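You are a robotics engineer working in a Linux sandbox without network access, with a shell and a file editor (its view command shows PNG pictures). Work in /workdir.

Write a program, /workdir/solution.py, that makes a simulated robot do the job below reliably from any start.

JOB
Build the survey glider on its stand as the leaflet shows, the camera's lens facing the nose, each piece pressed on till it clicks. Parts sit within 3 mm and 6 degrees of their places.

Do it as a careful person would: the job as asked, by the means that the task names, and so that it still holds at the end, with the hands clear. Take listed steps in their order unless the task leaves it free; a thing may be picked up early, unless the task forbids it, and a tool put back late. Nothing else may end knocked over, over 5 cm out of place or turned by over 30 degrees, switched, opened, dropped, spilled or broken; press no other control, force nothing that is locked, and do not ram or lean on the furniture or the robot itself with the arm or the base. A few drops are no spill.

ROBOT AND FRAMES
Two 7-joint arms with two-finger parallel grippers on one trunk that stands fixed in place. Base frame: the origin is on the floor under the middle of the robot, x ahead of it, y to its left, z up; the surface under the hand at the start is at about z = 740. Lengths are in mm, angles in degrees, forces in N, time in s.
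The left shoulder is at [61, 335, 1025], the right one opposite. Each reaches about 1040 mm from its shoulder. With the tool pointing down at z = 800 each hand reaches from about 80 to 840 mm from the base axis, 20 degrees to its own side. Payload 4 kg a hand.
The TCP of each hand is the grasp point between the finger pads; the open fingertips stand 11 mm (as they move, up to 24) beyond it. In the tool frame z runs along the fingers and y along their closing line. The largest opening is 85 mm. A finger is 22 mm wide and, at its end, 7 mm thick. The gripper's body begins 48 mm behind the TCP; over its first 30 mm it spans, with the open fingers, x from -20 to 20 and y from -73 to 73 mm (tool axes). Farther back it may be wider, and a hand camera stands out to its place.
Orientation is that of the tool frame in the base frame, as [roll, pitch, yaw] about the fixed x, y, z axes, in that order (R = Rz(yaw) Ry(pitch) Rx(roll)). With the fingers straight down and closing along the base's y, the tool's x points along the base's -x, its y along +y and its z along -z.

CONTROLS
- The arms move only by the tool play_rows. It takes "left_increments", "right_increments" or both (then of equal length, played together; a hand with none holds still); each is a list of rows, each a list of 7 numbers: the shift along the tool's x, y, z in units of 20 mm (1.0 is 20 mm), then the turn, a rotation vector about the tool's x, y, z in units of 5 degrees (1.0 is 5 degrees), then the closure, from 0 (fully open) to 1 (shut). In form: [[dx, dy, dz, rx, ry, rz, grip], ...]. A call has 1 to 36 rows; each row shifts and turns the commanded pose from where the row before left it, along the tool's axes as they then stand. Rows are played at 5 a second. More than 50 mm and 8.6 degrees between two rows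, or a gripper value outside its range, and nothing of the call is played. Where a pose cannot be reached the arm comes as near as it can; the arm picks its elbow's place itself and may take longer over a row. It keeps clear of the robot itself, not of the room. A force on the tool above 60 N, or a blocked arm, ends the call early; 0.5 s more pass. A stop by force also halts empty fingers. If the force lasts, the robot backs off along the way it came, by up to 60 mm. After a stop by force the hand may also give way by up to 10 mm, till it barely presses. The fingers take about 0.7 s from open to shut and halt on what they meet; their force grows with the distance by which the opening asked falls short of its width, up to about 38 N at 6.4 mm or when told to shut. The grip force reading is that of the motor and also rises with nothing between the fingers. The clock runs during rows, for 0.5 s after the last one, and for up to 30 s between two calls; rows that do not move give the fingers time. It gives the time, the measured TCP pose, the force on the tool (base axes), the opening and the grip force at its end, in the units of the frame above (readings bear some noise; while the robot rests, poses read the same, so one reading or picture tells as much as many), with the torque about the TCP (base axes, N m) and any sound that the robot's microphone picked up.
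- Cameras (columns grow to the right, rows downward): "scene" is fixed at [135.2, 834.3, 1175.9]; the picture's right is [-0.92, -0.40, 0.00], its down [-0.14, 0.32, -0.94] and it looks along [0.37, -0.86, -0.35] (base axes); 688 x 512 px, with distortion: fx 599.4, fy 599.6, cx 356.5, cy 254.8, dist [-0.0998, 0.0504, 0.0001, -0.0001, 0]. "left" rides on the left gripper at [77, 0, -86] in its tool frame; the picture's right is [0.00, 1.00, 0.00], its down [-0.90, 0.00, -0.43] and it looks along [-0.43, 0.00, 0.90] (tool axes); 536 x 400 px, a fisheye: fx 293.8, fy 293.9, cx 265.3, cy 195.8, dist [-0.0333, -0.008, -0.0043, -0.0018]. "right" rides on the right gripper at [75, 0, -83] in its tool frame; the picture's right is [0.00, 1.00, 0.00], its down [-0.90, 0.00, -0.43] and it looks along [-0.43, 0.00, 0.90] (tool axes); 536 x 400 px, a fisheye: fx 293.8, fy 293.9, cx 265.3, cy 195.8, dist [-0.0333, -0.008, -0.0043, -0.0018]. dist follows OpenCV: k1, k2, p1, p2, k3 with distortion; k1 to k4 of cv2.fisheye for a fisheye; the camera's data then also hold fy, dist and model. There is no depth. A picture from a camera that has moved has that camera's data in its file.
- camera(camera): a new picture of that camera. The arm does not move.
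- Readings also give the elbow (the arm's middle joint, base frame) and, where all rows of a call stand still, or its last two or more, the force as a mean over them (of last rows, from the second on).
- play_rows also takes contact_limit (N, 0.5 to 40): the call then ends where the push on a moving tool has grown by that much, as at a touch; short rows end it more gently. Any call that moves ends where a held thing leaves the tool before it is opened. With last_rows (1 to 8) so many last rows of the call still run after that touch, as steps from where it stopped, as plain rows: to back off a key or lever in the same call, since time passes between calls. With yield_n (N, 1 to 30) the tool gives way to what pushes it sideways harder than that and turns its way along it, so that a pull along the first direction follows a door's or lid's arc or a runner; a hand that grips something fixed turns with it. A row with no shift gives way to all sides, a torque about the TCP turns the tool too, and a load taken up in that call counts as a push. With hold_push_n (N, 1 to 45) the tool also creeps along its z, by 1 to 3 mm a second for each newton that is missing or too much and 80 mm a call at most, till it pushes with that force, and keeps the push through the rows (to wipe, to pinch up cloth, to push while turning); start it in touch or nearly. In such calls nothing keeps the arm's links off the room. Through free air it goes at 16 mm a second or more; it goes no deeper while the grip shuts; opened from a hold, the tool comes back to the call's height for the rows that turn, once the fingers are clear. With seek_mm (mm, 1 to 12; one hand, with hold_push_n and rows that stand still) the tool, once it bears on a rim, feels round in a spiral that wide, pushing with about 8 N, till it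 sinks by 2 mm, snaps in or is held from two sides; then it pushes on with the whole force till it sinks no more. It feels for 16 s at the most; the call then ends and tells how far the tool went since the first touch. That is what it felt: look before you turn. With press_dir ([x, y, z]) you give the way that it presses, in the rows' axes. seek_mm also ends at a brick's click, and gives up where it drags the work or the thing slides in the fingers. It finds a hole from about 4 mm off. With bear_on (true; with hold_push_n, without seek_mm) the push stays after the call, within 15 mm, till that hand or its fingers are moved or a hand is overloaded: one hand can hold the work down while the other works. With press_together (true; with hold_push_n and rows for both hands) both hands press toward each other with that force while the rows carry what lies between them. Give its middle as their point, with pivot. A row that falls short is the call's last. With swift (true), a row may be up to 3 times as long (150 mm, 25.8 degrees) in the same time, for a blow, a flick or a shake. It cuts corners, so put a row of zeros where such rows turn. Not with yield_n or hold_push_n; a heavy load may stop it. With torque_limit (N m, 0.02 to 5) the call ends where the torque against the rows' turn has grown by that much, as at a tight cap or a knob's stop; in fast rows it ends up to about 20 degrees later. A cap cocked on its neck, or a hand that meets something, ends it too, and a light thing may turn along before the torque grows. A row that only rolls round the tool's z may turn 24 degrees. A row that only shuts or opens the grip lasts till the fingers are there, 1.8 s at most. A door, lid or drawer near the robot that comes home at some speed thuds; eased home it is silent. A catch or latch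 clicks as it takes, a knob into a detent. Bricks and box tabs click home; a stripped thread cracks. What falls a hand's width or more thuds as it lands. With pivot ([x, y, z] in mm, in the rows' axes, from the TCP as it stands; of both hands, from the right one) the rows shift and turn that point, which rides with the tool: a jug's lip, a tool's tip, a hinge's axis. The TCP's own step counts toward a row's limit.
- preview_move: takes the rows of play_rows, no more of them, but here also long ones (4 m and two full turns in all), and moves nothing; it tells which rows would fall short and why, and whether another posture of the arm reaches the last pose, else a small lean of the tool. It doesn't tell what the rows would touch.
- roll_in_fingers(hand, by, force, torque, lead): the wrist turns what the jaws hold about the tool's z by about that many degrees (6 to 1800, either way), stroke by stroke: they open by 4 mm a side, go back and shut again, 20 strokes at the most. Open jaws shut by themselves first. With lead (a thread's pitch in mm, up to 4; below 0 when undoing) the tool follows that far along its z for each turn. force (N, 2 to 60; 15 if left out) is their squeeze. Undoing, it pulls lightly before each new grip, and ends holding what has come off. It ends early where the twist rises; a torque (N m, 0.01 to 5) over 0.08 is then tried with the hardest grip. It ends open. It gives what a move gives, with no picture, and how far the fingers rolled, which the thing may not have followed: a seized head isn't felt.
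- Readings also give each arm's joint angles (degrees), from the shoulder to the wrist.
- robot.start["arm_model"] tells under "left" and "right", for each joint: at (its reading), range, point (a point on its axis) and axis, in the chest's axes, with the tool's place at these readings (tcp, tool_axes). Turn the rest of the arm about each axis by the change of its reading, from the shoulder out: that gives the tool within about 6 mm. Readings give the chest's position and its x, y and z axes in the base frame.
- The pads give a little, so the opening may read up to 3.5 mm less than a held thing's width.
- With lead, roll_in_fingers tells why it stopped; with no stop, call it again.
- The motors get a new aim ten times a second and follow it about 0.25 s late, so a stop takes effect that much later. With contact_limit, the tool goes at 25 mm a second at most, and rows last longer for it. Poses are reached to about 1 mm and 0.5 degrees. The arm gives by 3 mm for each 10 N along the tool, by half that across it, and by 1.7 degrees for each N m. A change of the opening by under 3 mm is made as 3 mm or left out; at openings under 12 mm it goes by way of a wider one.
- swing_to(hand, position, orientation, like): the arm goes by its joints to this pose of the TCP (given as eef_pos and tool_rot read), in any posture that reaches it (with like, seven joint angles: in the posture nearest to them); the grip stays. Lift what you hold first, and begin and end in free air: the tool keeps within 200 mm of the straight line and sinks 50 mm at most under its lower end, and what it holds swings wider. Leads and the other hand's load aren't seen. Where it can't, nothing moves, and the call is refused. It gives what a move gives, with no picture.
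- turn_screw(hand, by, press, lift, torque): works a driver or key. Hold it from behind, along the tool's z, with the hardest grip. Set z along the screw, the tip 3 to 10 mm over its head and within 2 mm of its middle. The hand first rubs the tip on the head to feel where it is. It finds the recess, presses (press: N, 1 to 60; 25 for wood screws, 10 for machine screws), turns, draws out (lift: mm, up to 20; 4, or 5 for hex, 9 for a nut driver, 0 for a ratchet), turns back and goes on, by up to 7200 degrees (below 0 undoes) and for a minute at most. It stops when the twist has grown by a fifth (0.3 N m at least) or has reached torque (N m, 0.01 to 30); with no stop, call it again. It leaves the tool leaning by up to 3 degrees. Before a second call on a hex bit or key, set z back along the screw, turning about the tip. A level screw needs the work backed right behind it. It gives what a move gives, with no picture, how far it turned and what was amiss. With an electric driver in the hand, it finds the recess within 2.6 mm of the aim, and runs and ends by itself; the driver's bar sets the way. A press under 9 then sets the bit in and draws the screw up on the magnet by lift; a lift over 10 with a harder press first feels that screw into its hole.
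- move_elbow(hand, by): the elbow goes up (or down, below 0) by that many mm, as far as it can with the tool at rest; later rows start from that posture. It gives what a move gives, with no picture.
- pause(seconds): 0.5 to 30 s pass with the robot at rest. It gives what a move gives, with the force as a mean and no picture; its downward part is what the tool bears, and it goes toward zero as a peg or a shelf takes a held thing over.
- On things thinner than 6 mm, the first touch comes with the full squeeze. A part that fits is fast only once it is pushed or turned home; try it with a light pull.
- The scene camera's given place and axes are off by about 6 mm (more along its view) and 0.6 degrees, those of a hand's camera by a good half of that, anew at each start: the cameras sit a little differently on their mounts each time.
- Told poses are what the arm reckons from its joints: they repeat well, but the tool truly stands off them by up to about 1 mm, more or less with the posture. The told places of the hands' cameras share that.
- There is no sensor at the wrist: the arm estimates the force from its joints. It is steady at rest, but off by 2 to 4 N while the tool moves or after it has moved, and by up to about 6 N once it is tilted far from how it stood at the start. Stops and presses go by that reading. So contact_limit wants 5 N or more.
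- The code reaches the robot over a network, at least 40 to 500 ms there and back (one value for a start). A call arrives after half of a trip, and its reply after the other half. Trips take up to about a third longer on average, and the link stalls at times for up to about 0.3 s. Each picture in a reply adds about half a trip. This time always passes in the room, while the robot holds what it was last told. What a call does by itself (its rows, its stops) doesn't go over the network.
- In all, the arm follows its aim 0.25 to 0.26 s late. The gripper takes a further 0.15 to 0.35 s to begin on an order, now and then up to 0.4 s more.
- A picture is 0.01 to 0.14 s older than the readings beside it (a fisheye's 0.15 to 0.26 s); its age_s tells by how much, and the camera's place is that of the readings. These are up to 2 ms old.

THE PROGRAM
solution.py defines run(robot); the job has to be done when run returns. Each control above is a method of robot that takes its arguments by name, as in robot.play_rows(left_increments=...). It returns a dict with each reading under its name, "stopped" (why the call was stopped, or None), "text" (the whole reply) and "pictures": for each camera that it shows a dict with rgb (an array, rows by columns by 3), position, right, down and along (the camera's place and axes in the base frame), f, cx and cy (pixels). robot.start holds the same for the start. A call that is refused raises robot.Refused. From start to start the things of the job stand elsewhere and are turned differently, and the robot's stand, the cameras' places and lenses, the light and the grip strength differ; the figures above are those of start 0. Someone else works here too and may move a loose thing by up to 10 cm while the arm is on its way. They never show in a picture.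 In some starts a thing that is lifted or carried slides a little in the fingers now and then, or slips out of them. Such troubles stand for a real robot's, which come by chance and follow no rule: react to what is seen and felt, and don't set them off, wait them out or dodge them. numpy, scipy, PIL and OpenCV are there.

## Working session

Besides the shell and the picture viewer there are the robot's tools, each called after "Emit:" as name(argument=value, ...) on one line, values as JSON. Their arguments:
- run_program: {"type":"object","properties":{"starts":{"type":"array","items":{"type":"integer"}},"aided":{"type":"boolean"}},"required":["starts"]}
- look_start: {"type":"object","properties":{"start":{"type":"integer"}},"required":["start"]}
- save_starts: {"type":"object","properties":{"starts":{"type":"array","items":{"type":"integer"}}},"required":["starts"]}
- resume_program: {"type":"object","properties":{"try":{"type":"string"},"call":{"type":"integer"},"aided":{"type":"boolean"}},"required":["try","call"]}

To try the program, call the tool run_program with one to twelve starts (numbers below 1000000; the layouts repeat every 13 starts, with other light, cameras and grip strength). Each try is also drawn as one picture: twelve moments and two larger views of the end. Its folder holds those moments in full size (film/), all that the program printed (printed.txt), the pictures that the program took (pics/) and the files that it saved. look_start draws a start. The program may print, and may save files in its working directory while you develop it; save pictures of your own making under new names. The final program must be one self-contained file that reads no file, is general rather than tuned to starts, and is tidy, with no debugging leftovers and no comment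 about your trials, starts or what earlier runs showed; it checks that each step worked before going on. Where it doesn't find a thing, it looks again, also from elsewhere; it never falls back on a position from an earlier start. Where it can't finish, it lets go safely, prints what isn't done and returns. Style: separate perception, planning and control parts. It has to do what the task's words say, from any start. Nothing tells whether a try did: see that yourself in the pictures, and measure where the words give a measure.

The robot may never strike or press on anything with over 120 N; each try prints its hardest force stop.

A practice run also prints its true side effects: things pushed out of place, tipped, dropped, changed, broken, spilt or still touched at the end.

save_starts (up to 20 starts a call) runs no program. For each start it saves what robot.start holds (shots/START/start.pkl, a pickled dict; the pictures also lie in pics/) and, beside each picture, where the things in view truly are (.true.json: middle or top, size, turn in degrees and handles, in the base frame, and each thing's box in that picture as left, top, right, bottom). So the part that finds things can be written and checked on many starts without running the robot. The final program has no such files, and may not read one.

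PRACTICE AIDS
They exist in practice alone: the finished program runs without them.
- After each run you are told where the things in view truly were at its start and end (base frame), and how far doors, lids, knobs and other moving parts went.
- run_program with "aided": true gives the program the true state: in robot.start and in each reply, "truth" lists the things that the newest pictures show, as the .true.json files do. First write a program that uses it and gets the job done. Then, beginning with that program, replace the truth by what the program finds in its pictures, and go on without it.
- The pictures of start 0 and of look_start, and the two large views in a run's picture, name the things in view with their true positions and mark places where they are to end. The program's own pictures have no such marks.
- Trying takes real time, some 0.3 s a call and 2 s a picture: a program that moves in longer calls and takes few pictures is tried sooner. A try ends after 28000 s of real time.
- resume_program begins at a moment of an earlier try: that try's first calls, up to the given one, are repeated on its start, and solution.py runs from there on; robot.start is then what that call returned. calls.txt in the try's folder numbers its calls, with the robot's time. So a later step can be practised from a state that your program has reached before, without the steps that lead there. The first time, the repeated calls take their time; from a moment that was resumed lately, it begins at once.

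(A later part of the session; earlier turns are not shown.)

```bash
cd /workdir; cat src/f_control.py src/d_arms.py src/c3_measure.py; cat dev/hooks.py dev/build.py
```

```text
# ======================================================================================================
# Control: the arms and the cameras
# ======================================================================================================

PRESS_FORCE = 35.0


class Mishap(Exception):
    """Something did not go as planned; the step can be tried again."""


class Slip(Mishap):
    """The held piece has left the fingers."""


class Rig:
    """Moves the two arms and keeps their latest readings."""

    def __init__(self, robot):
        self.robot, self.reading = robot, robot.start
        self.aim = {hand: self.tool(hand) for hand in SIDE}
        self.closure = dict.fromkeys(SIDE, 0.0)

    def tool(self, hand):
        rotation = Rotation.from_euler("xyz", self.reading[f"{hand}_tool_rot"], degrees=True)
        return pose(rotation.as_matrix(), self.reading[f"{hand}_eef_pos"])

    def opening(self, hand):
        return float(self.reading[f"{hand}_grip_width"])

    def joints(self, hand):
        return np.array(self.reading[f"{hand}_joint angles"])

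    def rows(self, hand, poses):
        steps = [inverse(a) @ b for a, b in zip(poses, poses[1:])]
        return [[*map(float, step[:3, 3] / 20), *map(float, turn_between(np.eye(4), step) / 5), self.closure[hand]]
                for step in steps]

    def still(self, hand, count):
        return [[0.0] * 6 + [self.closure[hand]] for _ in range(count)]

    def play(self, hand, rows, **options):
        """Plays rows, and tells whether all of them ran."""
        for first in range(0, len(rows), 36):
            self.reading = self.robot.play_rows(**{f"{hand}_increments": rows[first:first + 36]}, **options)
            if self.reading["stopped"] or "out of reach" in self.reading["text"]:
                self.aim[hand] = self.tool(hand)
                if "left the tool" in (self.reading["stopped"] or ""):
                    raise Slip("the piece has slipped out of the fingers")
                return False
        return True

    def move(self, hand, goal, step=40.0, long_way=False, **options):
        """Goes straight to a pose, and tells whether it got there."""
        poses = between(self.aim[hand], goal, step, min(8.0, step / 3), long_way)
        self.play(hand, self.rows(hand, poses) + self.still(hand, 2), **options)
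        tool = self.tool(hand)
        distance, twist = apart(tool, goal)
        arrived = distance < 4 and twist < 3
        followed = arrived and not self.reading["stopped"]
        self.aim[hand] = between(goal, tool, distance / 1.9 + 1e-6, 90)[1] if followed else tool
        return arrived

    def swing(self, hand, goal):
        """Goes by the joints to a pose in free air, in the easiest posture, and tells whether it got there."""
        orientation = Rotation.from_matrix(goal[:3, :3]).as_euler("xyz", degrees=True)
        try:
            self.reading = self.robot.swing_to(hand=hand, position=goal[:3, 3].tolist(), orientation=orientation.tolist(),
                                               like=posture(hand, goal).joints.tolist())
        except self.robot.Refused:
            return False
        self.aim[hand] = self.tool(hand)
        return apart(self.tool(hand), goal)[0] < 10

    def lift_elbow(self, hand):
        """Brings an elbow that has sagged to the side back up, away from the room."""
        sag = posture(hand, self.tool(hand)).elbow[2] - self.reading[f"{hand}_elbow"][2]
        if sag > ELBOW_SAG:
            with contextlib.suppress(self.robot.Refused):
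                self.reading = self.robot.move_elbow(hand=hand, by=float(sag))

    def order_opening(self, hand, opening):
        """Has the fingers go to an opening during the next rows; 0 grips with the whole force."""
        self.closure[hand] = float(np.clip(1 - opening / FULL_OPENING, 0, 1))

    def set_opening(self, hand, opening):
        self.order_opening(hand, opening)
        self.play(hand, self.still(hand, 3))

    def clicked(self):
        return bool(re.search("heard:.*(snap|click)", self.reading["text"]))

    def feel_in(self, hand, seek):
        """Goes down, feels round that far for the hole and presses. Tells whether it clicked."""
        down = (-Z @ self.tool(hand)[:3, :3]).tolist()
        self.play(hand, self.still(hand, 5), hold_push_n=PRESS_FORCE, seek_mm=seek, press_dir=down)
        clicked = self.clicked()
        self.play(hand, self.still(hand, 1))
        self.aim[hand] = self.tool(hand)
        return clicked or self.clicked()

    def push_down(self, hand, depth):
        """Goes down by about that much, till the push is firm. Tells whether it clicked."""
        way = between(self.aim[hand], shift(-Z * (depth + 32)) @ self.aim[hand], max(2, (depth + 32) / 35), 5)
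        unopposed = self.play(hand, self.rows(hand, way), contact_limit=40)
        clicked = self.clicked()
        if unopposed:
            self.aim[hand] = way[-1]
            self.move(hand, self.tool(hand), 10)
        return clicked


class Eyes:
    """Takes views with the hand cameras, and keeps what is known of these."""

    def __init__(self, rig):
        self.rig = rig
        self.told = {hand: inverse(rig.tool(hand)) @ self.camera(rig.reading["pictures"][hand]) for hand in SIDE}
        self.mount, self.green = dict(self.told), dict.fromkeys(SIDE, BOARD_GREEN)

    @staticmethod
    def camera(picture):
        return frame(picture["down"], picture["along"], picture["position"])

    def view(self, hand, picture=None):
        rig = self.rig
        picture = picture or rig.robot.camera(camera=hand)["pictures"][hand]
        green = board_colour(picture["rgb"])
        self.green[hand] = self.green[hand] if green is None else green
        hands = [(fingers(rig.opening(hand)), rig.tool(hand)), (gripper(rig.opening(other(hand))), rig.tool(other(hand)))]
        return View(picture, self.camera(picture) @ inverse(self.told[hand]), self.mount[hand], self.green[hand], hands)

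    def calibrate(self, views):
        """Finds the true mounts from each hand's views, taken with open fingers. Gives the board's pose, or None."""
        for hand in SIDE:
            calibrate_on_pads(views[hand])
        board = find_board(views["left"] + views["right"])
        if board is not None:
            board = calibrate_on_board(board, list(views.values()))
            self.mount = {hand: views[hand][0].mount for hand in SIDE}
        return board

# ======================================================================================================
# Planning: reach and paths
# ======================================================================================================

SIDE = {"left": 1, "right": -1}
SHOULDER = np.array([61.0, 335.0, 1025.0])
UPPER_ARM, FOREARM, WRIST_TO_TCP = 420.8, 314.3, 309.5
SWIVELS = np.array([5.0, 15, 25, 35, 45])
JOINT_AXES = np.array([-Z, Y, Z, Y, Z, Y, Z])
JOINT_LIMITS = np.array([168.0, 120, 168, 143, 168, 115, 170])
SIDEWAYS_ROOM, ELBOW_SAG = 620.0, 40.0


def other(hand):
    return "left" if hand == "right" else "right"


def signed_angles(a, b, axis):
    return np.degrees(np.arctan2((np.cross(a, b) * axis).sum(-1), (a * b).sum(-1)))


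@dataclass
class Posture:
    """A way for an arm to hold a pose. The strain is 0 in comfort and over 1 out of reach."""
    joints: np.ndarray
    elbow: np.ndarray
    wrist: np.ndarray
    strain: float


def posture(hand, tool):
    """The easiest posture with the elbow up and a little out. The right arm mirrors the left one."""
    mirror = np.diag([1, SIDE[hand], 1, 1])
    tool = mirror @ tool @ mirror
    wrist = tool[:3, 3] - WRIST_TO_TCP * tool[:3, 2]
    span, line = np.linalg.norm(wrist - SHOULDER), unit(wrist - SHOULDER)
    along = np.clip((UPPER_ARM ** 2 - FOREARM ** 2 + span ** 2) / (2 * span), 0, UPPER_ARM - 0.1)
    up = unit(Z - line * line[2])
    around = np.outer(np.cos(np.radians(SWIVELS)), up) + np.outer(np.sin(np.radians(SWIVELS)), np.cross(up, line))
    elbows = SHOULDER + along * line + np.sqrt(UPPER_ARM ** 2 - along ** 2) * around
    upper, fore, point = unit(elbows - SHOULDER), unit(wrist - elbows), tool[:3, 2]
    lift, bend, nod = unit(np.cross(Z, upper)), unit(np.cross(upper, fore)), unit(np.cross(fore, point))
    joints = np.column_stack([signed_angles(lift, Y, Z), signed_angles(Z, upper, lift),
                              signed_angles(lift, bend, upper), signed_angles(upper, fore, bend),
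                              signed_angles(bend, nod, fore), signed_angles(fore, point, nod),
                              signed_angles(nod, -tool[:3, 1], point)])
    rise = np.degrees(np.arcsin(line[2]) + np.arccos(along / UPPER_ARM))
    strains = [(np.abs(joints[:, 4]) - 70) / 60, (joints[:, 5] - 95) / 18, (np.abs(SWIVELS - 25) - 10) / 40,
               1 + (np.maximum(elbows[:, 1], wrist[1]) - SIDEWAYS_ROOM) / 50]
    usual = joints[len(SWIVELS) // 2]
    common = max(0, (span - 690) / 41, (330 - span) / 65, (rise - 78) / 20, (32 - usual[5]) / 20, (abs(usual[6]) - 115) / 40)
    strains = np.maximum(np.max(strains, 0), common)
    best = np.argmin(strains + np.abs(SWIVELS - 25) / 1000)
    return Posture(joints[best], apply(mirror, elbows[best]), apply(mirror, wrist), float(strains[best]))


def linkage(joints):
    """The left arm's joint axes, elbow and wrist (with the tool's axes) at some joint angles."""
    rotations = list(itertools.accumulate(Rotation.from_rotvec(JOINT_AXES * np.radians(joints)[:, None]).as_matrix(), np.dot))
    elbow = SHOULDER + UPPER_ARM * rotations[2][:, 2]
    wrist = pose(rotations[6] * [-1, -1, 1], elbow + FOREARM * rotations[4][:, 2])
    return np.einsum("ijk,ik->ij", rotations, JOINT_AXES), elbow, wrist


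def follow(hand, joints, poses):
    """The joint angles after an arm has gone through some poses with the least motion, as its controller does.

    None if it comes near a joint's end, a straight wrist or the side of the room, nearer than it already is.
    """
    def margins(joints, elbow):
        return np.r_[JOINT_LIMITS - np.abs(joints), joints[3] - 12, np.abs(joints[[1, 5]]) - 8, (SIDEWAYS_ROOM + 20 - elbow[1]) / 5,
                     (elbow[2] - SHOULDER[2] - 60) / 5]

    mirror = np.diag([1, SIDE[hand], 1, 1])
    axes, elbow, wrist = linkage(joints)
    least = np.minimum(margins(joints, elbow) - 4, 0)
    for tool in poses:
        levers = wrist[:3, 3] - np.array([SHOULDER] * 3 + [elbow] + [wrist[:3, 3]] * 3)
        slopes = np.vstack([np.radians(np.cross(axes, levers)).T, axes.T])
        joints = joints + np.linalg.pinv(slopes) @ offset(wrist, mirror @ tool @ mirror @ shift(-Z * WRIST_TO_TCP))
        axes, elbow, wrist = linkage(joints)
        if (margins(joints, elbow) < least).any():
            return None
    return joints


def settled(hand, joints, tool):
    """The joint angles at a pose once a sagging elbow has been lifted; None if the wrist is flipped or wound up."""
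    easiest = posture(hand, tool)
    if joints is None or joints[5] < 0 or np.abs(joints - easiest.joints)[[4, 6]].max() > 100:
        return None
    return easiest.joints if easiest.elbow[2] - linkage(joints)[1][2] > ELBOW_SAG else joints


def home(hand):
    """Where a hand waits, high up on its own side."""
    return frame(SIDE[hand] * X * -1, -Z, (480, 370 * SIDE[hand], 1060))


def between(start, goal, step, step_angle, long_way=False):
    """Poses from start to goal: the fingers swing the short way, and the hand rolls about them either way."""
    axis = np.cross(start[:3, 2], goal[:3, 2])
    swing = unit(axis) * angle(start[:3, 2], goal[:3, 2])
    roll = signed_angles((turn(swing) @ start)[:3, 0], goal[:3, 0], goal[:3, 2])
    roll -= 360 * np.sign(roll) * long_way
    way = goal[:3, 3] - start[:3, 3]
    count = int(np.ceil(max(np.linalg.norm(way) / step, np.hypot(roll, np.linalg.norm(swing)) / step_angle, 1)))
    return [pose((turn(swing * s) @ start @ turn(Z * roll * s))[:3, :3], start[:3, 3] + way * s)
            for s in np.arange(count + 1) / count]


# ======================================================================================================
# Perception: measuring a held or seated piece
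# ======================================================================================================

OTHER_ARM_SLACK = (2, 2, 2, 0.25, 0.25, 0.25)


def support_in(body, view):
    """The share of a fitted body's outline that lies on edges in one of its views; 1 if that shows too little."""
    part, traces = copy.copy(body), [trace for trace in body.traces or () if trace.view is view]
    if traces:
        rate(part, traces)
    return part.support if traces and part.seen > 60 else 1.0


def held_body(kind, inside, own, views, blockers, loose):
    """The fitted body of a piece in the fingers of the hand that took the view own, and its pose in that hand.

    It can slide and tip only along the pads. The mounts of the loose views are taken to be a little off.
    """
    def fitted(start):
        copies = {view: copy.copy(view) for view in views}
        slack = (5, 2 if own in loose else 0.8, 5, 2, 10, 4) if len(views) > 1 else (2, 0.8, 2, 2, 3, 4)
        body = Body(kind.shape, own.tool @ start, slack, own.tool[:3, :3], apply(inverse(start), 15 * Z))
        fit([body], list(copies.values()), blockers, loose=[([copies[view]], OTHER_ARM_SLACK) for view in loose])
        worst = min(support_in(body, view) for view in copies.values())
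        return body, own.mount @ inverse(copies[own].camera) @ body.place, worst

    best = fitted(inside)
    for tip, slide in ((9, 0), (-9, 0), (0, 6 * Z), (0, -6 * Z), (0, 7 * X), (0, -7 * X), (18, 0), (-18, 0), (30, 0), (-30, 0)):
        if best[2] < (0.75 if len(views) > 1 else 0.6):
            rival = fitted(shift(slide) @ turn(tip * Y, 15 * Z) @ inside)
            best = rival if rival[0].evidence > best[0].evidence + 5 else best
    return best[:2]


def is_reversed(body, blockers):
    """Whether the collar of a fitted long pin fits better with the ends changed over."""
    rival = Body(body.shape, end_over_end(LONG_PIN, body.place), (1, 1, 1, 1, 1, 1))
    fit([rival], [trace.view for trace in body.traces], blockers, reaches=(3, 2))
    return rival.evidence > body.evidence + 12


@functools.lru_cache(None)
def assembly(parts):
    """One shape for some (kind, seat), in the beam's frame."""
    return Shape([Solid(solid.colour, solid.corners + seat, 3 if solid.radius > 60 else 2)
                  for kind, seat in parts for solid in kind.shape.solids])


def glider_body(built, base):
    """The stand with all that is built on it, to be fitted. It stands level on the board."""
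    level = frame(base[:3, 1], Z, (*base[:2, 3], BOARD_TOP + POST_HEIGHT))
    return Body(assembly(tuple(built)), level, (8, 8, 1.5, 0.4, 0.4, 3), pivot=(0, 0, 0))


def seated_body(step, place, views, blockers):
    """The fitted body of a piece that should sit at a pose, but may stand anywhere up its stroke."""
    best = None
    for height in np.arange(0, step.stroke + 5, 7):
        if best is None or best.support < 0.6:
            body = Body(step.kind.shape, shift(height * Z) @ place, (2, 2, 5, 2, 2, 4), pivot=(0, 0, 0))
            fit([body], views, blockers, reaches=(8, 4, 3, 2))
            best = body if best is None or body.evidence > best.evidence + 8 else best
    return best


# ---- DEV HOOKS ----
import pickle as _pk, time as _tm, traceback as _tb, os as _os
_LOG=open('log.txt','w'); _N=[0]; _B=[None]; _FITS=[]; _NF=[0]
def _log(*a): print(f"{_B[0].rig.reading['t']:6.1f}" if _B[0] else '',*a,file=_LOG,flush=True)
def _p(T): return f"{np.round(T[:3,3],1).tolist()}"
def _draw(traces,px=300,pad=14):
    traces=[t for t in traces if len(t.points)]
    if not traces: return np.zeros((px,px,3),np.uint8)
    v=traces[0].view; U=traces[0].pixels(); c=(U.min(0)+U.max(0))/2; half=max(45,(U.max(0)-U.min(0)).max()/2+pad+(25 if len(traces)>1 else 0)); s=px/2/half
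    M=np.array([[s,0,px/2-s*c[0]],[0,s,px/2-s*c[1]]])
    im=cv2.warpAffine(v.rgb,M,(px,px),flags=cv2.INTER_CUBIC); im=(255*np.clip(im/260,0,1)**.75).astype(np.uint8)[:,:,::-1].copy()
    for t in traces:
        for u,e,w in zip(t.pixels(),t.edges,t.trust):
            q=u*s+M[:,2]; cv2.circle(im,(int(q[0]*8),int(q[1]*8)),6,(255,0,255) if t is traces[0] else (255,160,0),-1,cv2.LINE_AA,3)
    return im
def _shot(tag,bodies):
    views=[]
    for t in bodies[0].traces or []:
        if t.view not in views: views.append(t.view)
    for v in views[-2:]:
        im=_draw([t for b in bodies for t in b.traces if t.view is v]); _N[0]+=1
        txt=f"{_N[0]} {tag} "+' '.join(f'{b.support:.2f}' for b in bodies)
        cv2.putText(im,txt,(4,14),0,.45,(0,0,0),3); cv2.putText(im,txt,(4,14),0,.45,(255,255,255),1)
        cv2.imwrite(f'ov_{_N[0]:04d}.jpg',im,[1,88])
    return _N[0]
_fit0=fit
def fit(bodies,*a,**k):
    _NF[0]+=1; _fit0(bodies,*a,**k); _FITS.append(list(bodies)); del _FITS[:-40]
def _wrap(cls,name,before=None,after=None):
    f=getattr(cls,name)
    def g(self,*a,**k):
        c=_tm.process_time(); st=before(self,*a,**k) if before else None
        try: r=f(self,*a,**k)
        except Exception as e:
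            if not getattr(e,'_l',0): e._l=1; _log('  EXC',name,repr(e))
            if after and name.startswith('sight'): after(self,None,st,*a,**k)
            raise
        if after: after(self,r,st,*a,**k)
        return r
    setattr(cls,name,g)
def _g(g): return f"{g.grip.tips}{'XYZ'[np.abs(g.grip.closing).argmax()]} lean{g.family[1]}"
def _mv(self,r,st,hand,goal,*a,**k):
    d=apart(self.tool(hand),goal); dj=np.abs(self.joints(hand)-posture(hand,self.tool(hand)).joints).max()
    if not r or self.reading['stopped'] or dj>75 or d[0]>2: _log('   move',hand,_p(goal),'off',np.round(d,1),'dj',round(dj),self.joints(hand).round().tolist(),(self.reading['stopped'] or '').split(';')[0][:90], [l for l in self.reading['text'].split('\n') if 'reach' in l or 'heard' in l])
_wrap(Rig,'move',after=_mv)
_wrap(Rig,'swing',after=lambda s,r,st,h,g:_log('   swing',h,r))
_play0=Rig.play
def _play(self,hand,rows,**o):
    t0=self.tool(hand)
    try: return _play0(self,hand,rows,**o)
    finally:
        R=self.reading; hl=[l for l in R['text'].split('\n') if 'heard' in l or 'since the first' in l]
        if 'hold_push_n' in o or o.get('contact_limit',0)>20: _log('   PRESS',o.get('hold_push_n'),o.get('seek_mm'),'moved',(self.tool(hand)[:3,3]-t0[:3,3]).round(1),'F',R[hand+'_contact_force'],'w',R[hand+'_grip_width'],hl,(R['stopped'] or '').split(': ',1)[-1].split(';')[0][:60])
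        elif hl or np.linalg.norm(R[hand+'_contact_force'])>9 or 'left the' in (R['stopped'] or ''): _log('   note',hand,_p(self.tool(hand)),'F',R[hand+'_contact_force'],'w',R[hand+'_grip_width'],hl,R['stopped'] or '')
Rig.play=_play
_wrap(Builder,'carry_out',before=lambda s,step:(_log('==',step.name,f'cpu {_tm.process_time():.0f}'),_save(s)))
_wrap(Builder,'take',before=lambda s,p,q=None:_log(' take',p.hand,p.piece.kind.name,_p(p.piece.place),_g(p.grasp),f'c{p.cost:.1f} open{p.opening:.0f}','' if q else 'ASIDE'))
_wrap(Builder,'hand_over',before=lambda s,m:_log(' hand_over',_p(m.place),_g(m.grasp),f'c{m.cost:.1f}'))
_wrap(Builder,'put_down',before=lambda s:_log(' put_down'))
_wrap(Builder,'search',before=lambda s:_log(' search',[p.kind.name for p in s.scene.missing()]))
_wrap(Builder,'seat',before=lambda s,step,seat:_log(' seat',s.scene.hold.hand,_p(s.scene.base@seat)))
_wrap(Builder,'close_on',after=lambda s,r,st,h,k,t,w:_log('  closed',h,s.rig.opening(h),'for',w))
def _idf(s,r,st,views,least): 
    for p in st:
        _log('  found' if p.place is not None else '  not found',p.kind.name,_p(p.place) if p.place is not None else '',p.place[2,:3].round(2) if p.place is not None else '')
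_wrap(Builder,'identify',before=lambda s,*a:s.scene.missing(),after=_idf)
_rm0=remeasure; _RM=[]
def remeasure(kind,place,views,blockers):
    b=_rm0(kind,place,views,blockers); _RM.append((kind,place,b)); return b
_tr0=Builder.track
def _track(s,target,views):
    del _RM[:]
    try: _tr0(s,target,views)
    finally:
        if _RM:
            k,p,b=_RM[0]; n=_shot('track',[b]); _log(f'  track#{n}',' | '.join(f"{k.name} {b.support:.2f}/{support_in(b,views[-1]):.2f} d{(apply(b.place,k.shape.centre)-apply(p,k.shape.centre)).round(1).tolist()} a{apart(p,b.place)[1]:.0f}" for k,p,b in _RM[:4]))
Builder.track=_track
_hb0=held_body; _HB=[None]; _GB=[None]
def held_body(*a): n=_NF[0]; r=_hb0(*a); _HB[0]=r[0]; r[0].n=_NF[0]-n; return r
_rp0=is_reversed; _RP=['']
def is_reversed(body,*a):
    r=_rp0(body,*a); _RP[0]=f' flip{_FITS.pop()[0].evidence-body.evidence:.0f}'; return r
_gb0=glider_body
def glider_body(*a): _GB[0]=_gb0(*a); return _GB[0]
def _sh(s,r,st,*hands,with_glider=False):
    H=s.scene.hold; b=_HB[0]
    if b is None: _log('  held: glider lost',_GB[0].support,_shot('glider',[_GB[0]])); return
    bs=[b]
    if with_glider:
        g=copy.copy(_GB[0]); g.traces=[copy.copy(t) for t in g.traces]; bs.append(g)
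        for t,u in zip(g.traces,b.traces): t.view=u.view
    n=_shot('held',bs); d=H.inside@inverse(st[0]); x=''
    if with_glider and s.scene.base is not None:
        rel=inverse(s.scene.base)@b.place; x=f" G{g.support:.2f} d{(s.scene.base[:3,3]-st[1][:3,3]).round(1).tolist()} @{_p(rel)} tilt{angle(rel[:3,2],Z):.1f} yaw{np.degrees(np.arctan2(rel[1,0],rel[0,0])):.1f}"
    _log(f'  held#{n}',''.join(h[0] for h in hands),[round(support_in(b,t.view),2) for t in b.traces],f'n{b.n}',(apply(d,15*Z)-15*Z).round(1).tolist(),turn_between(np.eye(4),d).round(1).tolist(),x+_RP[0]); _RP[0]=''
def _shb(s,*a,**k): _HB[0]=None; return s.scene.hold.inside.copy(),s.scene.base
_wrap(Builder,'sight_held',before=_shb,after=_sh)
_sb0=seated_body
def seated_body(step,place,views,blockers):
    g=_GB[0]; b=_sb0(step,place,views,blockers); n=_shot('seated',[b,g]); _log(f'  seated#{n}',round(b.support,2),round(g.support,2),_p(inverse(place)@b.place),turn_between(place,b.place).round(1).tolist()); return b
def _state(s):
    sc=s.scene; H=sc.hold
    return dict(call=_CALLS[0],board=sc.board,leaflet=sc.leaflet,base=sc.base,done=len(STEPS)-len(sc.to_do),loose=[(p.kind.name,p.place) for p in sc.loose],told=s.eyes.told,mount=s.eyes.mount,green=s.eyes.green,aim=s.rig.aim,closure=s.rig.closure,
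        hold=H and (H.hand,sc.loose.index(H.piece),H.inside,[i for i,g in enumerate(H.piece.kind.grips) if g.tips==H.grip.tips and (g.closing==H.grip.closing).all()][0],H.passed),reading={k:v for k,v in s.rig.reading.items() if k!='pictures'})
_SF=open('sights.pkl','wb'); _PICS=[]
def _dumped(name):
    f=getattr(Builder,name)
    def g(s,*a,**k):
        st=_pk.dumps(_state(s)); n0=_N[0]; del _PICS[:]
        try: return f(s,*a,**k)
        finally: _pk.dump((name,n0+1,[STEPS.index(x) if isinstance(x,Step) else x for x in a],k,st,list(_PICS)),_SF); _SF.flush()
    setattr(Builder,name,g)
_dumped('sight_held'); _dumped('sight_seated')
_CALLS=[0]; _JF=open("calls.pkl","wb")
def _save(s):
    st=_state(s)
    _pk.dump(st,open(f'state_{st["done"]:02d}.pkl','wb')); _log('   state',st['done'],'call',_CALLS[0])
class _Counting:
    def __init__(s,r): s.__dict__['r']=r
    def __getattr__(s,n):
        f=getattr(s.r,n)
        if n in('play_rows','swing_to','camera','pause','preview_move','move_elbow'):
            def g(*a,**k):
                r=f(*a,**k); _CALLS[0]+=1
                if 'left_elbow' in r: _pk.dump((n,k,{q:v for q,v in r.items() if q!='pictures'}),_JF); _JF.flush()
                if n=='camera': _PICS.append({h:{**p,'rgb':cv2.imencode('.png',p['rgb'])[1]} for h,p in r['pictures'].items()})
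                if n=='move_elbow': _log('   elbow',k,r[k['hand']+'_joint angles'],r['stopped'] or '')
                return r
            return g
        return f
_init0=Builder.__init__
def _init(s,robot):
    if _STATE:
        st=_pk.loads(_STATE); _CALLS[0]=st['call']
        r=robot.play_rows(left_increments=[[0]*6+[st['closure']['left']]]); r['pictures']={h:robot.camera(camera=h)['pictures'][h] for h in SIDE}; robot.__dict__['start']=r
    _init0(s,robot); _B[0]=s
    if _STATE:
        sc=s.scene; sc.board,sc.leaflet,sc.base=st['board'],st['leaflet'],st['base']; sc.built+=[(q.kind,q.seat) for q in STEPS[:st['done']]]; sc.to_do=STEPS[st['done']:]
        sc.loose=[Piece([k for k in KINDS if k.name==n][0],p) for n,p in st['loose']]; s.eyes.told,s.eyes.mount,s.eyes.green=st['told'],st['mount'],st['green']; s.rig.aim,s.rig.closure=st['aim'],st['closure']; s.survey=lambda:None
        if st.get('hold'): h,i,ins,gi,ps=st['hold']; sc.hold=Hold(h,sc.loose[i],ins,sc.loose[i].kind.grips[gi],ps)
    if _UNTIL: s.scene.to_do=[q for q in s.scene.to_do]
Builder.__init__=_init
_co0=Builder.carry_out
def _co(s,step):
    if _UNTIL is not None and STEPS.index(step)>=_UNTIL: _save(s); raise GiveUp('dev stop')
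    return _co0(s,step)
Builder.carry_out=_co
_rc0=Builder.recover; _MIS=[0]
def _rc(s,m):
    _MIS[0]+=1; _pk.dump(_state(s),open(f'mishap_{_MIS[0]}.pkl','wb'))
    if _MIS[0]>5: raise GiveUp('dev: too many mishaps')
    return _rc0(s,m)
Builder.recover=_rc
_run0=run
def run(robot):
    try: _run0(_Counting(robot))
    except Exception: _tb.print_exc(file=_LOG); _LOG.flush(); raise
    _log('end cpu',round(_tm.process_time()))
"""build.py [final] | [until N] [state FILE]"""
import sys
names=['a_geometry','b_models','c_vision','c2_search','c3_measure','d_arms','e_plan','f_control','g_job']
s=''.join(open(f'/workdir/src/{n}.py').read() for n in names)
import re
s=re.sub(r'\n{2,}# =====',r'\n\n\n# =====',s)
a=sys.argv[1:]
if 'final' not in a:
    until=int(a[a.index('until')+1]) if 'until' in a else None
    state=open(a[a.index('state')+1],'rb').read() if 'state' in a else None
    s+=f'\n_UNTIL={until}\n_STATE={state!r}\n'+open('/workdir/dev/hooks.py').read()
if 'exp' in a: s+=open(a[a.index('exp')+1]).read()
open('/workdir/solution.py','w').write(s); compile(s,'solution.py','exec'); print(len(s.split('\n')),'lines')
```

```bash
cd /workdir; ls runs; cat runs/016*/log.txt | cut -c1-220
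```

```text
002_start0
003_start0
004_start0
005_start0
006_start18
007_start13
008_start15
008_start20
010_start1
010_start2
010_start3
010_start4
010_start5
010_start6
011_start3
012_start3
013_start3
014_start3
014_start4
015_start3
016_start3
 677.8 == red-tipped wing cpu 0
 677.8    state 8 call 355
 677.8  put_down
 684.4    move right [553.2, -120.1, 773.3] off [2.2 0.2] dj 12 [11.0, 51.0, -20.0, 85.0, 21.0, 49.0, 51.0] stopped in row 5 (right hand): the force on the tool changed by as much as was asked []
 687.7  take right red-tipped wing [553.5, -114.1, 748.3] (0, 5, 11.5)X lean0 c0.1 open55 
 690.3    move left [306.8, -11.7, 992.8] off [0.4 0.1] dj 123 [-105.0, -21.0, -147.0, 94.0, -12.0, 69.0, 141.0]  []
 693.8    move left [480.0, 370.0, 1060.0] off [0.9 0.2] dj 105 [-148.0, -24.0, -119.0, 84.0, -21.0, 84.0, 119.0]  []
 699.4    swing left True
 700.9   track#1 red-tipped wing 0.83/0.83 d[-1.1, -4.2, -2.7] a1
 702.9   track#3 red-tipped wing 0.70/0.66 d[0.4, 4.6, 1.8] a2
 704.8   track#5 red-tipped wing 0.64/0.62 d[0.3, -0.5, 1.0] a1
 709.6   closed right 38.4 for 38.6
 711.4   held#6 r [0.64] n1 [-0.0, 0.1, -0.1] [-0.0, 0.2, 0.1] 
 711.4  seat right [427.6, -8.4, 819.0]
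 722.2    elbow {'hand': 'left', 'by': 54.19139262940598} [-4.9, 66.0, -30.9, 61.2, -16.2, 93.1, 77.5] 
 724.0   held#8 rl [0.62, 0.61] n11 [0.7, 0.1, -1.2] [1.2, 0.7, -0.3]  G0.66 d[-0.4, -0.3, 0.1] @[30.0, -1.2, 68.8] tilt1.6 yaw0.3
 727.0   held#10 rl [0.61, 0.62] n11 [0.2, 0.3, -0.6] [0.0, 0.3, 0.2]  G0.65 d[0.2, 0.0, 0.1] @[29.0, -0.2, 59.4] tilt0.4 yaw-0.3
 749.1    PRESS 35.0 3 moved [  0.6   2.  -31.7] F [-10.1, -10.3, 11.8] w 38.4 ['the right tool went since the first touch: [0.1, 1.4, 0.2]'] 
 750.0    note right [427.6, -12.2, 853.1] F [-9.7, -10.5, 11.8] w 38.4 [] 
 750.0   held#12 rl [0.52, 0.76] n11 [1.6, 0.4, -3.3] [-2.6, 2.7, 1.1]  G0.61 d[0.3, 0.8, 0.1] @[28.1, -3.2, 24.9] tilt3.3 yaw-1.9
 753.2    move right [427.4, -15.0, 855.3] off [3.8 1.2] dj 15 [29.0, 40.0, -22.0, 90.0, 19.0, 57.0, 33.0]  []
 756.6    PRESS None None moved [-0.1 -0.1 -2. ] F [-3.0, -1.9, 2.4] w 38.4 ['heard: snap'] the force on the tool changed by as much as was asked
 760.5    move right [429.5, -9.1, 900.3] off [3.7 0.3] dj 14 [28.0, 38.0, -24.0, 84.0, 17.0, 66.0, 35.0]  []
 760.5   seated#14 0.72 0.66 [-0.1, -0.7, 0.8] [0.8, -2.3, -0.1]
 760.5 == wing clamp cpu 9
 760.5    state 9 call 393
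 760.5  take left wing clamp [371.8, 345.7, 748.9] (0, 0, 4)Y lean0 c0.2 open35 
 764.7    move right [480.0, -370.0, 1060.0] off [2.3 0.1] dj 36 [-21.0, 17.0, -21.0, 85.0, 6.0, 79.0, 90.0]  []
 769.1   track#15 wing clamp 0.96/0.96 d[-1.0, -0.1, -2.4] a2 | fin 0.98/0.98 d[1.1, -2.8, 0.8] a1
 771.5   track#17 wing clamp 0.77/0.66 d[-0.2, 0.4, -0.7] a5 | fin 0.97/0.97 d[-0.7, -0.4, 1.6] a2
 773.3   track#19 wing clamp 0.78/0.87 d[-0.3, 0.4, -1.1] a2 | fin 0.94/0.91 d[-0.0, -0.1, 0.6] a1
 777.9   closed left 18.4 for 18.6
 779.4   held#20 l [0.75] n1 [-0.5, 0.2, -1.1] [0.7, -0.9, 1.2] 
 779.4  seat left [427.9, -8.1, 838.6]
 791.8   held#22 lr [0.8, 0.73] n11 [1.2, -0.1, -0.5] [0.5, -2.9, -0.8]  G0.82 d[-0.9, -2.0, -1.1] @[30.5, -2.7, 78.9] tilt2.8 yaw-178.8
 794.6   held#24 lr [0.88, 0.7] n11 [0.1, 0.1, -0.1] [-0.2, -0.9, 0.1]  G0.81 d[0.5, 0.2, 0.3] @[30.7, -0.7, 68.2] tilt1.0 yaw179.7
 806.9    PRESS 35.0 3 moved [ -0.4   0.9 -24.8] F [-0.2, -0.2, 0.6] w 18.4 ['the left tool went since the first touch: [-0.6, 1.1, -1.0]', 'heard: snap'] it sank and bears again, or is held from two sides
 811.0   seated#26 0.71 0.81 [0.4, 0.2, -0.8] [-0.2, -0.7, -0.2]
 811.0 == tailplane cpu 12
 811.0    state 10 call 420
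 821.5  search ['tailplane']
 826.1   found tailplane [454.6, -298.7, 747.6] [0.01 0.01 1.  ]
 826.1  take right tailplane [454.6, -298.7, 747.6] (0, 0, 8.5)Y lean0 c0.4 open35 
 830.3   track#27 tailplane 0.73/0.73 d[1.9, 1.3, 2.1] a1
 832.8   track#29 tailplane 0.69/0.67 d[0.1, 0.1, -0.4] a0
 837.4   closed right 18.4 for 18.6
 839.1   held#30 r [0.73] n1 [-0.3, 0.2, -0.1] [-0.2, -0.5, 0.2] 
 839.1  seat right [527.1, -11.2, 817.3]
 850.3   held#32 rl [0.88, 0.54] n11 [-1.3, -0.0, 5.7] [2.5, 0.7, 0.5]  G0.73 d[0.4, 1.6, 0.8] @[-71.1, 2.4, 71.2] tilt3.0 yaw-0.8
 853.3   held#34 rl [0.88, 0.58] n11 [-0.1, -0.0, 0.0] [-0.2, 0.4, -0.0]  G0.75 d[-0.1, -0.0, -0.1] @[-69.8, -0.3, 69.1] tilt0.3 yaw0.1
 876.3    PRESS 35.0 3 moved [  0.4   1.4 -43.6] F [2.0, 0.3, 7.8] w 18.4 ['the right tool went since the first touch: [0.1, 0.8, -0.9]'] 
 877.3   held#36 rl [0.81, 0.7] n11 [0.7, -0.0, -0.1] [-0.8, -2.0, -0.3]  G0.70 d[-0.0, 0.1, -0.4] @[-70.5, -0.4, 20.2] tilt2.1 yaw-0.6
 882.5    PRESS None None moved [ 0.7 -0.3 -4. ] F [3.6, 0.4, 0.9] w 18.4 ['heard: snap'] the force on the tool changed by as much as was asked
 885.9   seated#38 0.8 0.75 [-0.5, -0.0, -1.2] [-0.7, -2.0, -0.5]
 885.9 == fin cpu 16
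 885.9    state 11 call 452
 885.9  take left fin [463.5, 342.5, 758.2] (0, -6.5, 7)X lean0 c3.4 open55 
 898.4   track#39 fin 0.98/0.98 d[1.8, 1.0, -0.7] a3 | camera pod 0.74/0.74 d[1.0, -2.5, -0.1] a1 | canopy 0.78/0.78 d[-0.8, -2.0, -0.1] a1
 900.3   track#41 fin 0.95/0.94 d[0.2, 0.0, -0.3] a1 | camera pod 0.74/0.80 d[1.9, -1.1, 1.5] a1 | canopy 0.63/0.44 d[-0.4, -1.7, 0.4] a2
 905.1   closed left 38.4 for 38.6
 906.7   held#42 l [0.74] n1 [0.1, 0.3, 0.3] [0.3, -0.0, 0.5] 
 906.7  hand_over [404.6, 248.0, 868.2] (0, 0, 5)Y lean0 c1.0
 914.6   held#44 rl [0.87, 0.82] n1 [0.5, -0.7, -1.2] [0.2, 1.5, -0.9] 
 921.4   closed right 18.4 for 18.6
 924.9   held#46 rl [0.82, 0.79] n1 [0.4, 0.1, 1.2] [0.7, -0.4, 0.8] 
 924.9  seat right [527.6, -10.2, 838.1]
 934.6   held#48 rl [0.72, 0.92] n11 [1.4, -0.0, -0.6] [0.0, 0.2, -0.5]  G0.65 d[1.2, 1.6, 1.2] @[-70.8, 0.8, 78.0] tilt0.8 yaw0.7
 937.5   held#50 rl [0.66, 0.86] n11 [0.1, -0.1, -0.1] [-0.1, -0.0, 0.5]  G0.64 d[-0.2, 0.0, 0.0] @[-70.9, -0.7, 68.9] tilt0.1 yaw-0.6
 949.9    PRESS 35.0 3 moved [ -1.4  -1.2 -25.2] F [1.8, 0.6, 2.0] w 18.4 ['the right tool went since the first touch: [-0.7, -0.7, -1.1]', 'heard: snap'] it sank and bears again, or is held from two sides
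 954.3   seated#52 0.73 0.66 [0.1, 0.6, -2.6] [0.1, 0.2, 0.1]
 961.4   closed right 18.4 for 18.6
 965.5    PRESS None None moved [ 1.6  0.1 -5.4] F [-0.1, -0.9, 2.6] w 18.8 [] the force on the tool changed by as much as was asked
 969.3   seated#54 0.73 0.66 [0.2, 0.8, -2.3] [-0.3, 0.4, 0.6]
 969.3 == canopy cpu 23
 969.3    state 12 call 492
 969.3  take left canopy [355.3, 221.1, 757.5] (0, -7, 7)X lean0 c3.2 open55 
 978.1    swing right True
 986.3   track#55 canopy 0.95/0.95 d[0.9, 0.1, -0.1] a1
 988.2   track#57 canopy 0.89/0.87 d[-0.5, 0.2, 0.6] a1 | camera pod 0.90/0.89 d[2.1, -0.3, 0.6] a1
 993.6   closed left 40.4 for 39.2
 995.4   held#58 l [0.67] n1 [-0.8, 0.3, -0.4] [-1.4, 0.9, 2.3] 
 995.4  hand_over [402.4, 237.1, 836.0] (0, 0, 3)Y lean0 c0.6
1007.9    move right [387.8, 206.5, 893.6] off [3.3 0.4] dj 2 [32.0, 41.0, -40.0, 96.0, 55.0, 27.0, 54.0]  []
1007.9   held#60 rl [0.81, 0.36] n11 [6.1, 0.5, -3.5] [-0.3, -4.2, -0.5] 
1010.4    move right [393.7, 213.6, 893.1] off [2.5 0.4] dj 9 [30.0, 45.0, -45.0, 90.0, 50.0, 35.0, 62.0]  []
1010.4   held#62 rl [0.78, 0.36] n11 [-0.5, -0.2, 0.8] [-0.4, -4.0, -0.3] 
1012.8   held#64 rl [0.74, 0.35] n11 [-0.5, -0.1, 0.6] [-0.2, -1.9, 0.1] 
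1018.5   closed right 23.6 for 23.2
1022.0   held#66 rl [0.78, 0.5] n11 [2.4, -0.5, -1.9] [-0.7, -0.3, 0.2] 
1022.0  seat right [379.0, -7.8, 819.0]
1028.1   held#68 rl [0.66, 0.51] n11 [0.2, 0.2, 0.2] [-0.6, 4.6, -0.9]  G0.71 d[-1.8, -1.6, 0.6] @[79.7, -1.9, 58.1] tilt4.7 yaw-179.4
1031.2   held#70 rl [0.63, 0.61] n11 [0.0, 0.0, -0.1] [-0.3, 0.7, -0.4]  G0.72 d[0.6, -0.0, -0.3] @[80.5, -0.1, 50.0] tilt0.8 yaw-179.4
1046.4    PRESS 35.0 3 moved [  0.   -0.4 -26.6] F [1.7, 1.5, -0.2] w 23.2 ['the right tool went since the first touch: [-0.3, -0.4, -1.5]', 'heard: snap'] it sank and bears again, or is held from two sides
1050.8   seated#72 0.74 0.71 [-0.1, -0.3, -1.1] [0.3, 0.3, -1.6]
1050.8 == camera pod cpu 30
1050.8    state 13 call 532
1050.8  take left camera pod [462.4, 242.9, 747.5] (0, 0, 5)Y lean0 c0.2 open42 
1058.6   track#73 camera pod 0.87/0.87 d[-0.7, -1.2, -0.3] a1
1061.0   track#75 camera pod 0.87/0.88 d[0.6, 0.2, 0.9] a1
1066.1   closed left 26.0 for 25.8
1067.6   held#76 l [0.78] n1 [0.3, 0.4, -0.1] [0.9, 1.9, -1.3] 
1067.6  seat left [477.4, -10.0, 819.2]
1082.4   held#78 lr [0.8, 0.74] n11 [-0.4, -0.2, 3.2] [-0.5, -0.5, 0.6]  G0.77 d[-0.1, -0.5, -2.5] @[-20.7, -0.2, 56.8] tilt0.7 yaw-0.2
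1085.4   held#80 lr [0.74, 0.74] n11 [-0.0, -0.1, -0.0] [-0.3, -0.4, 0.2]  G0.78 d[0.0, -0.2, 0.0] @[-19.8, -0.3, 48.2] tilt0.4 yaw-0.4
1097.7    PRESS 35.0 3 moved [  0.7   0.5 -23.6] F [-1.2, 0.2, 2.4] w 26.0 ['the left tool went since the first touch: [0.0, 0.7, -1.1]', 'heard: snap'] it sank and bears again, or is held from two sides
1102.1   seated#82 0.89 0.76 [-0.1, -0.3, 0.5] [0.3, 0.2, -0.5]
1111.2 end cpu 33
```

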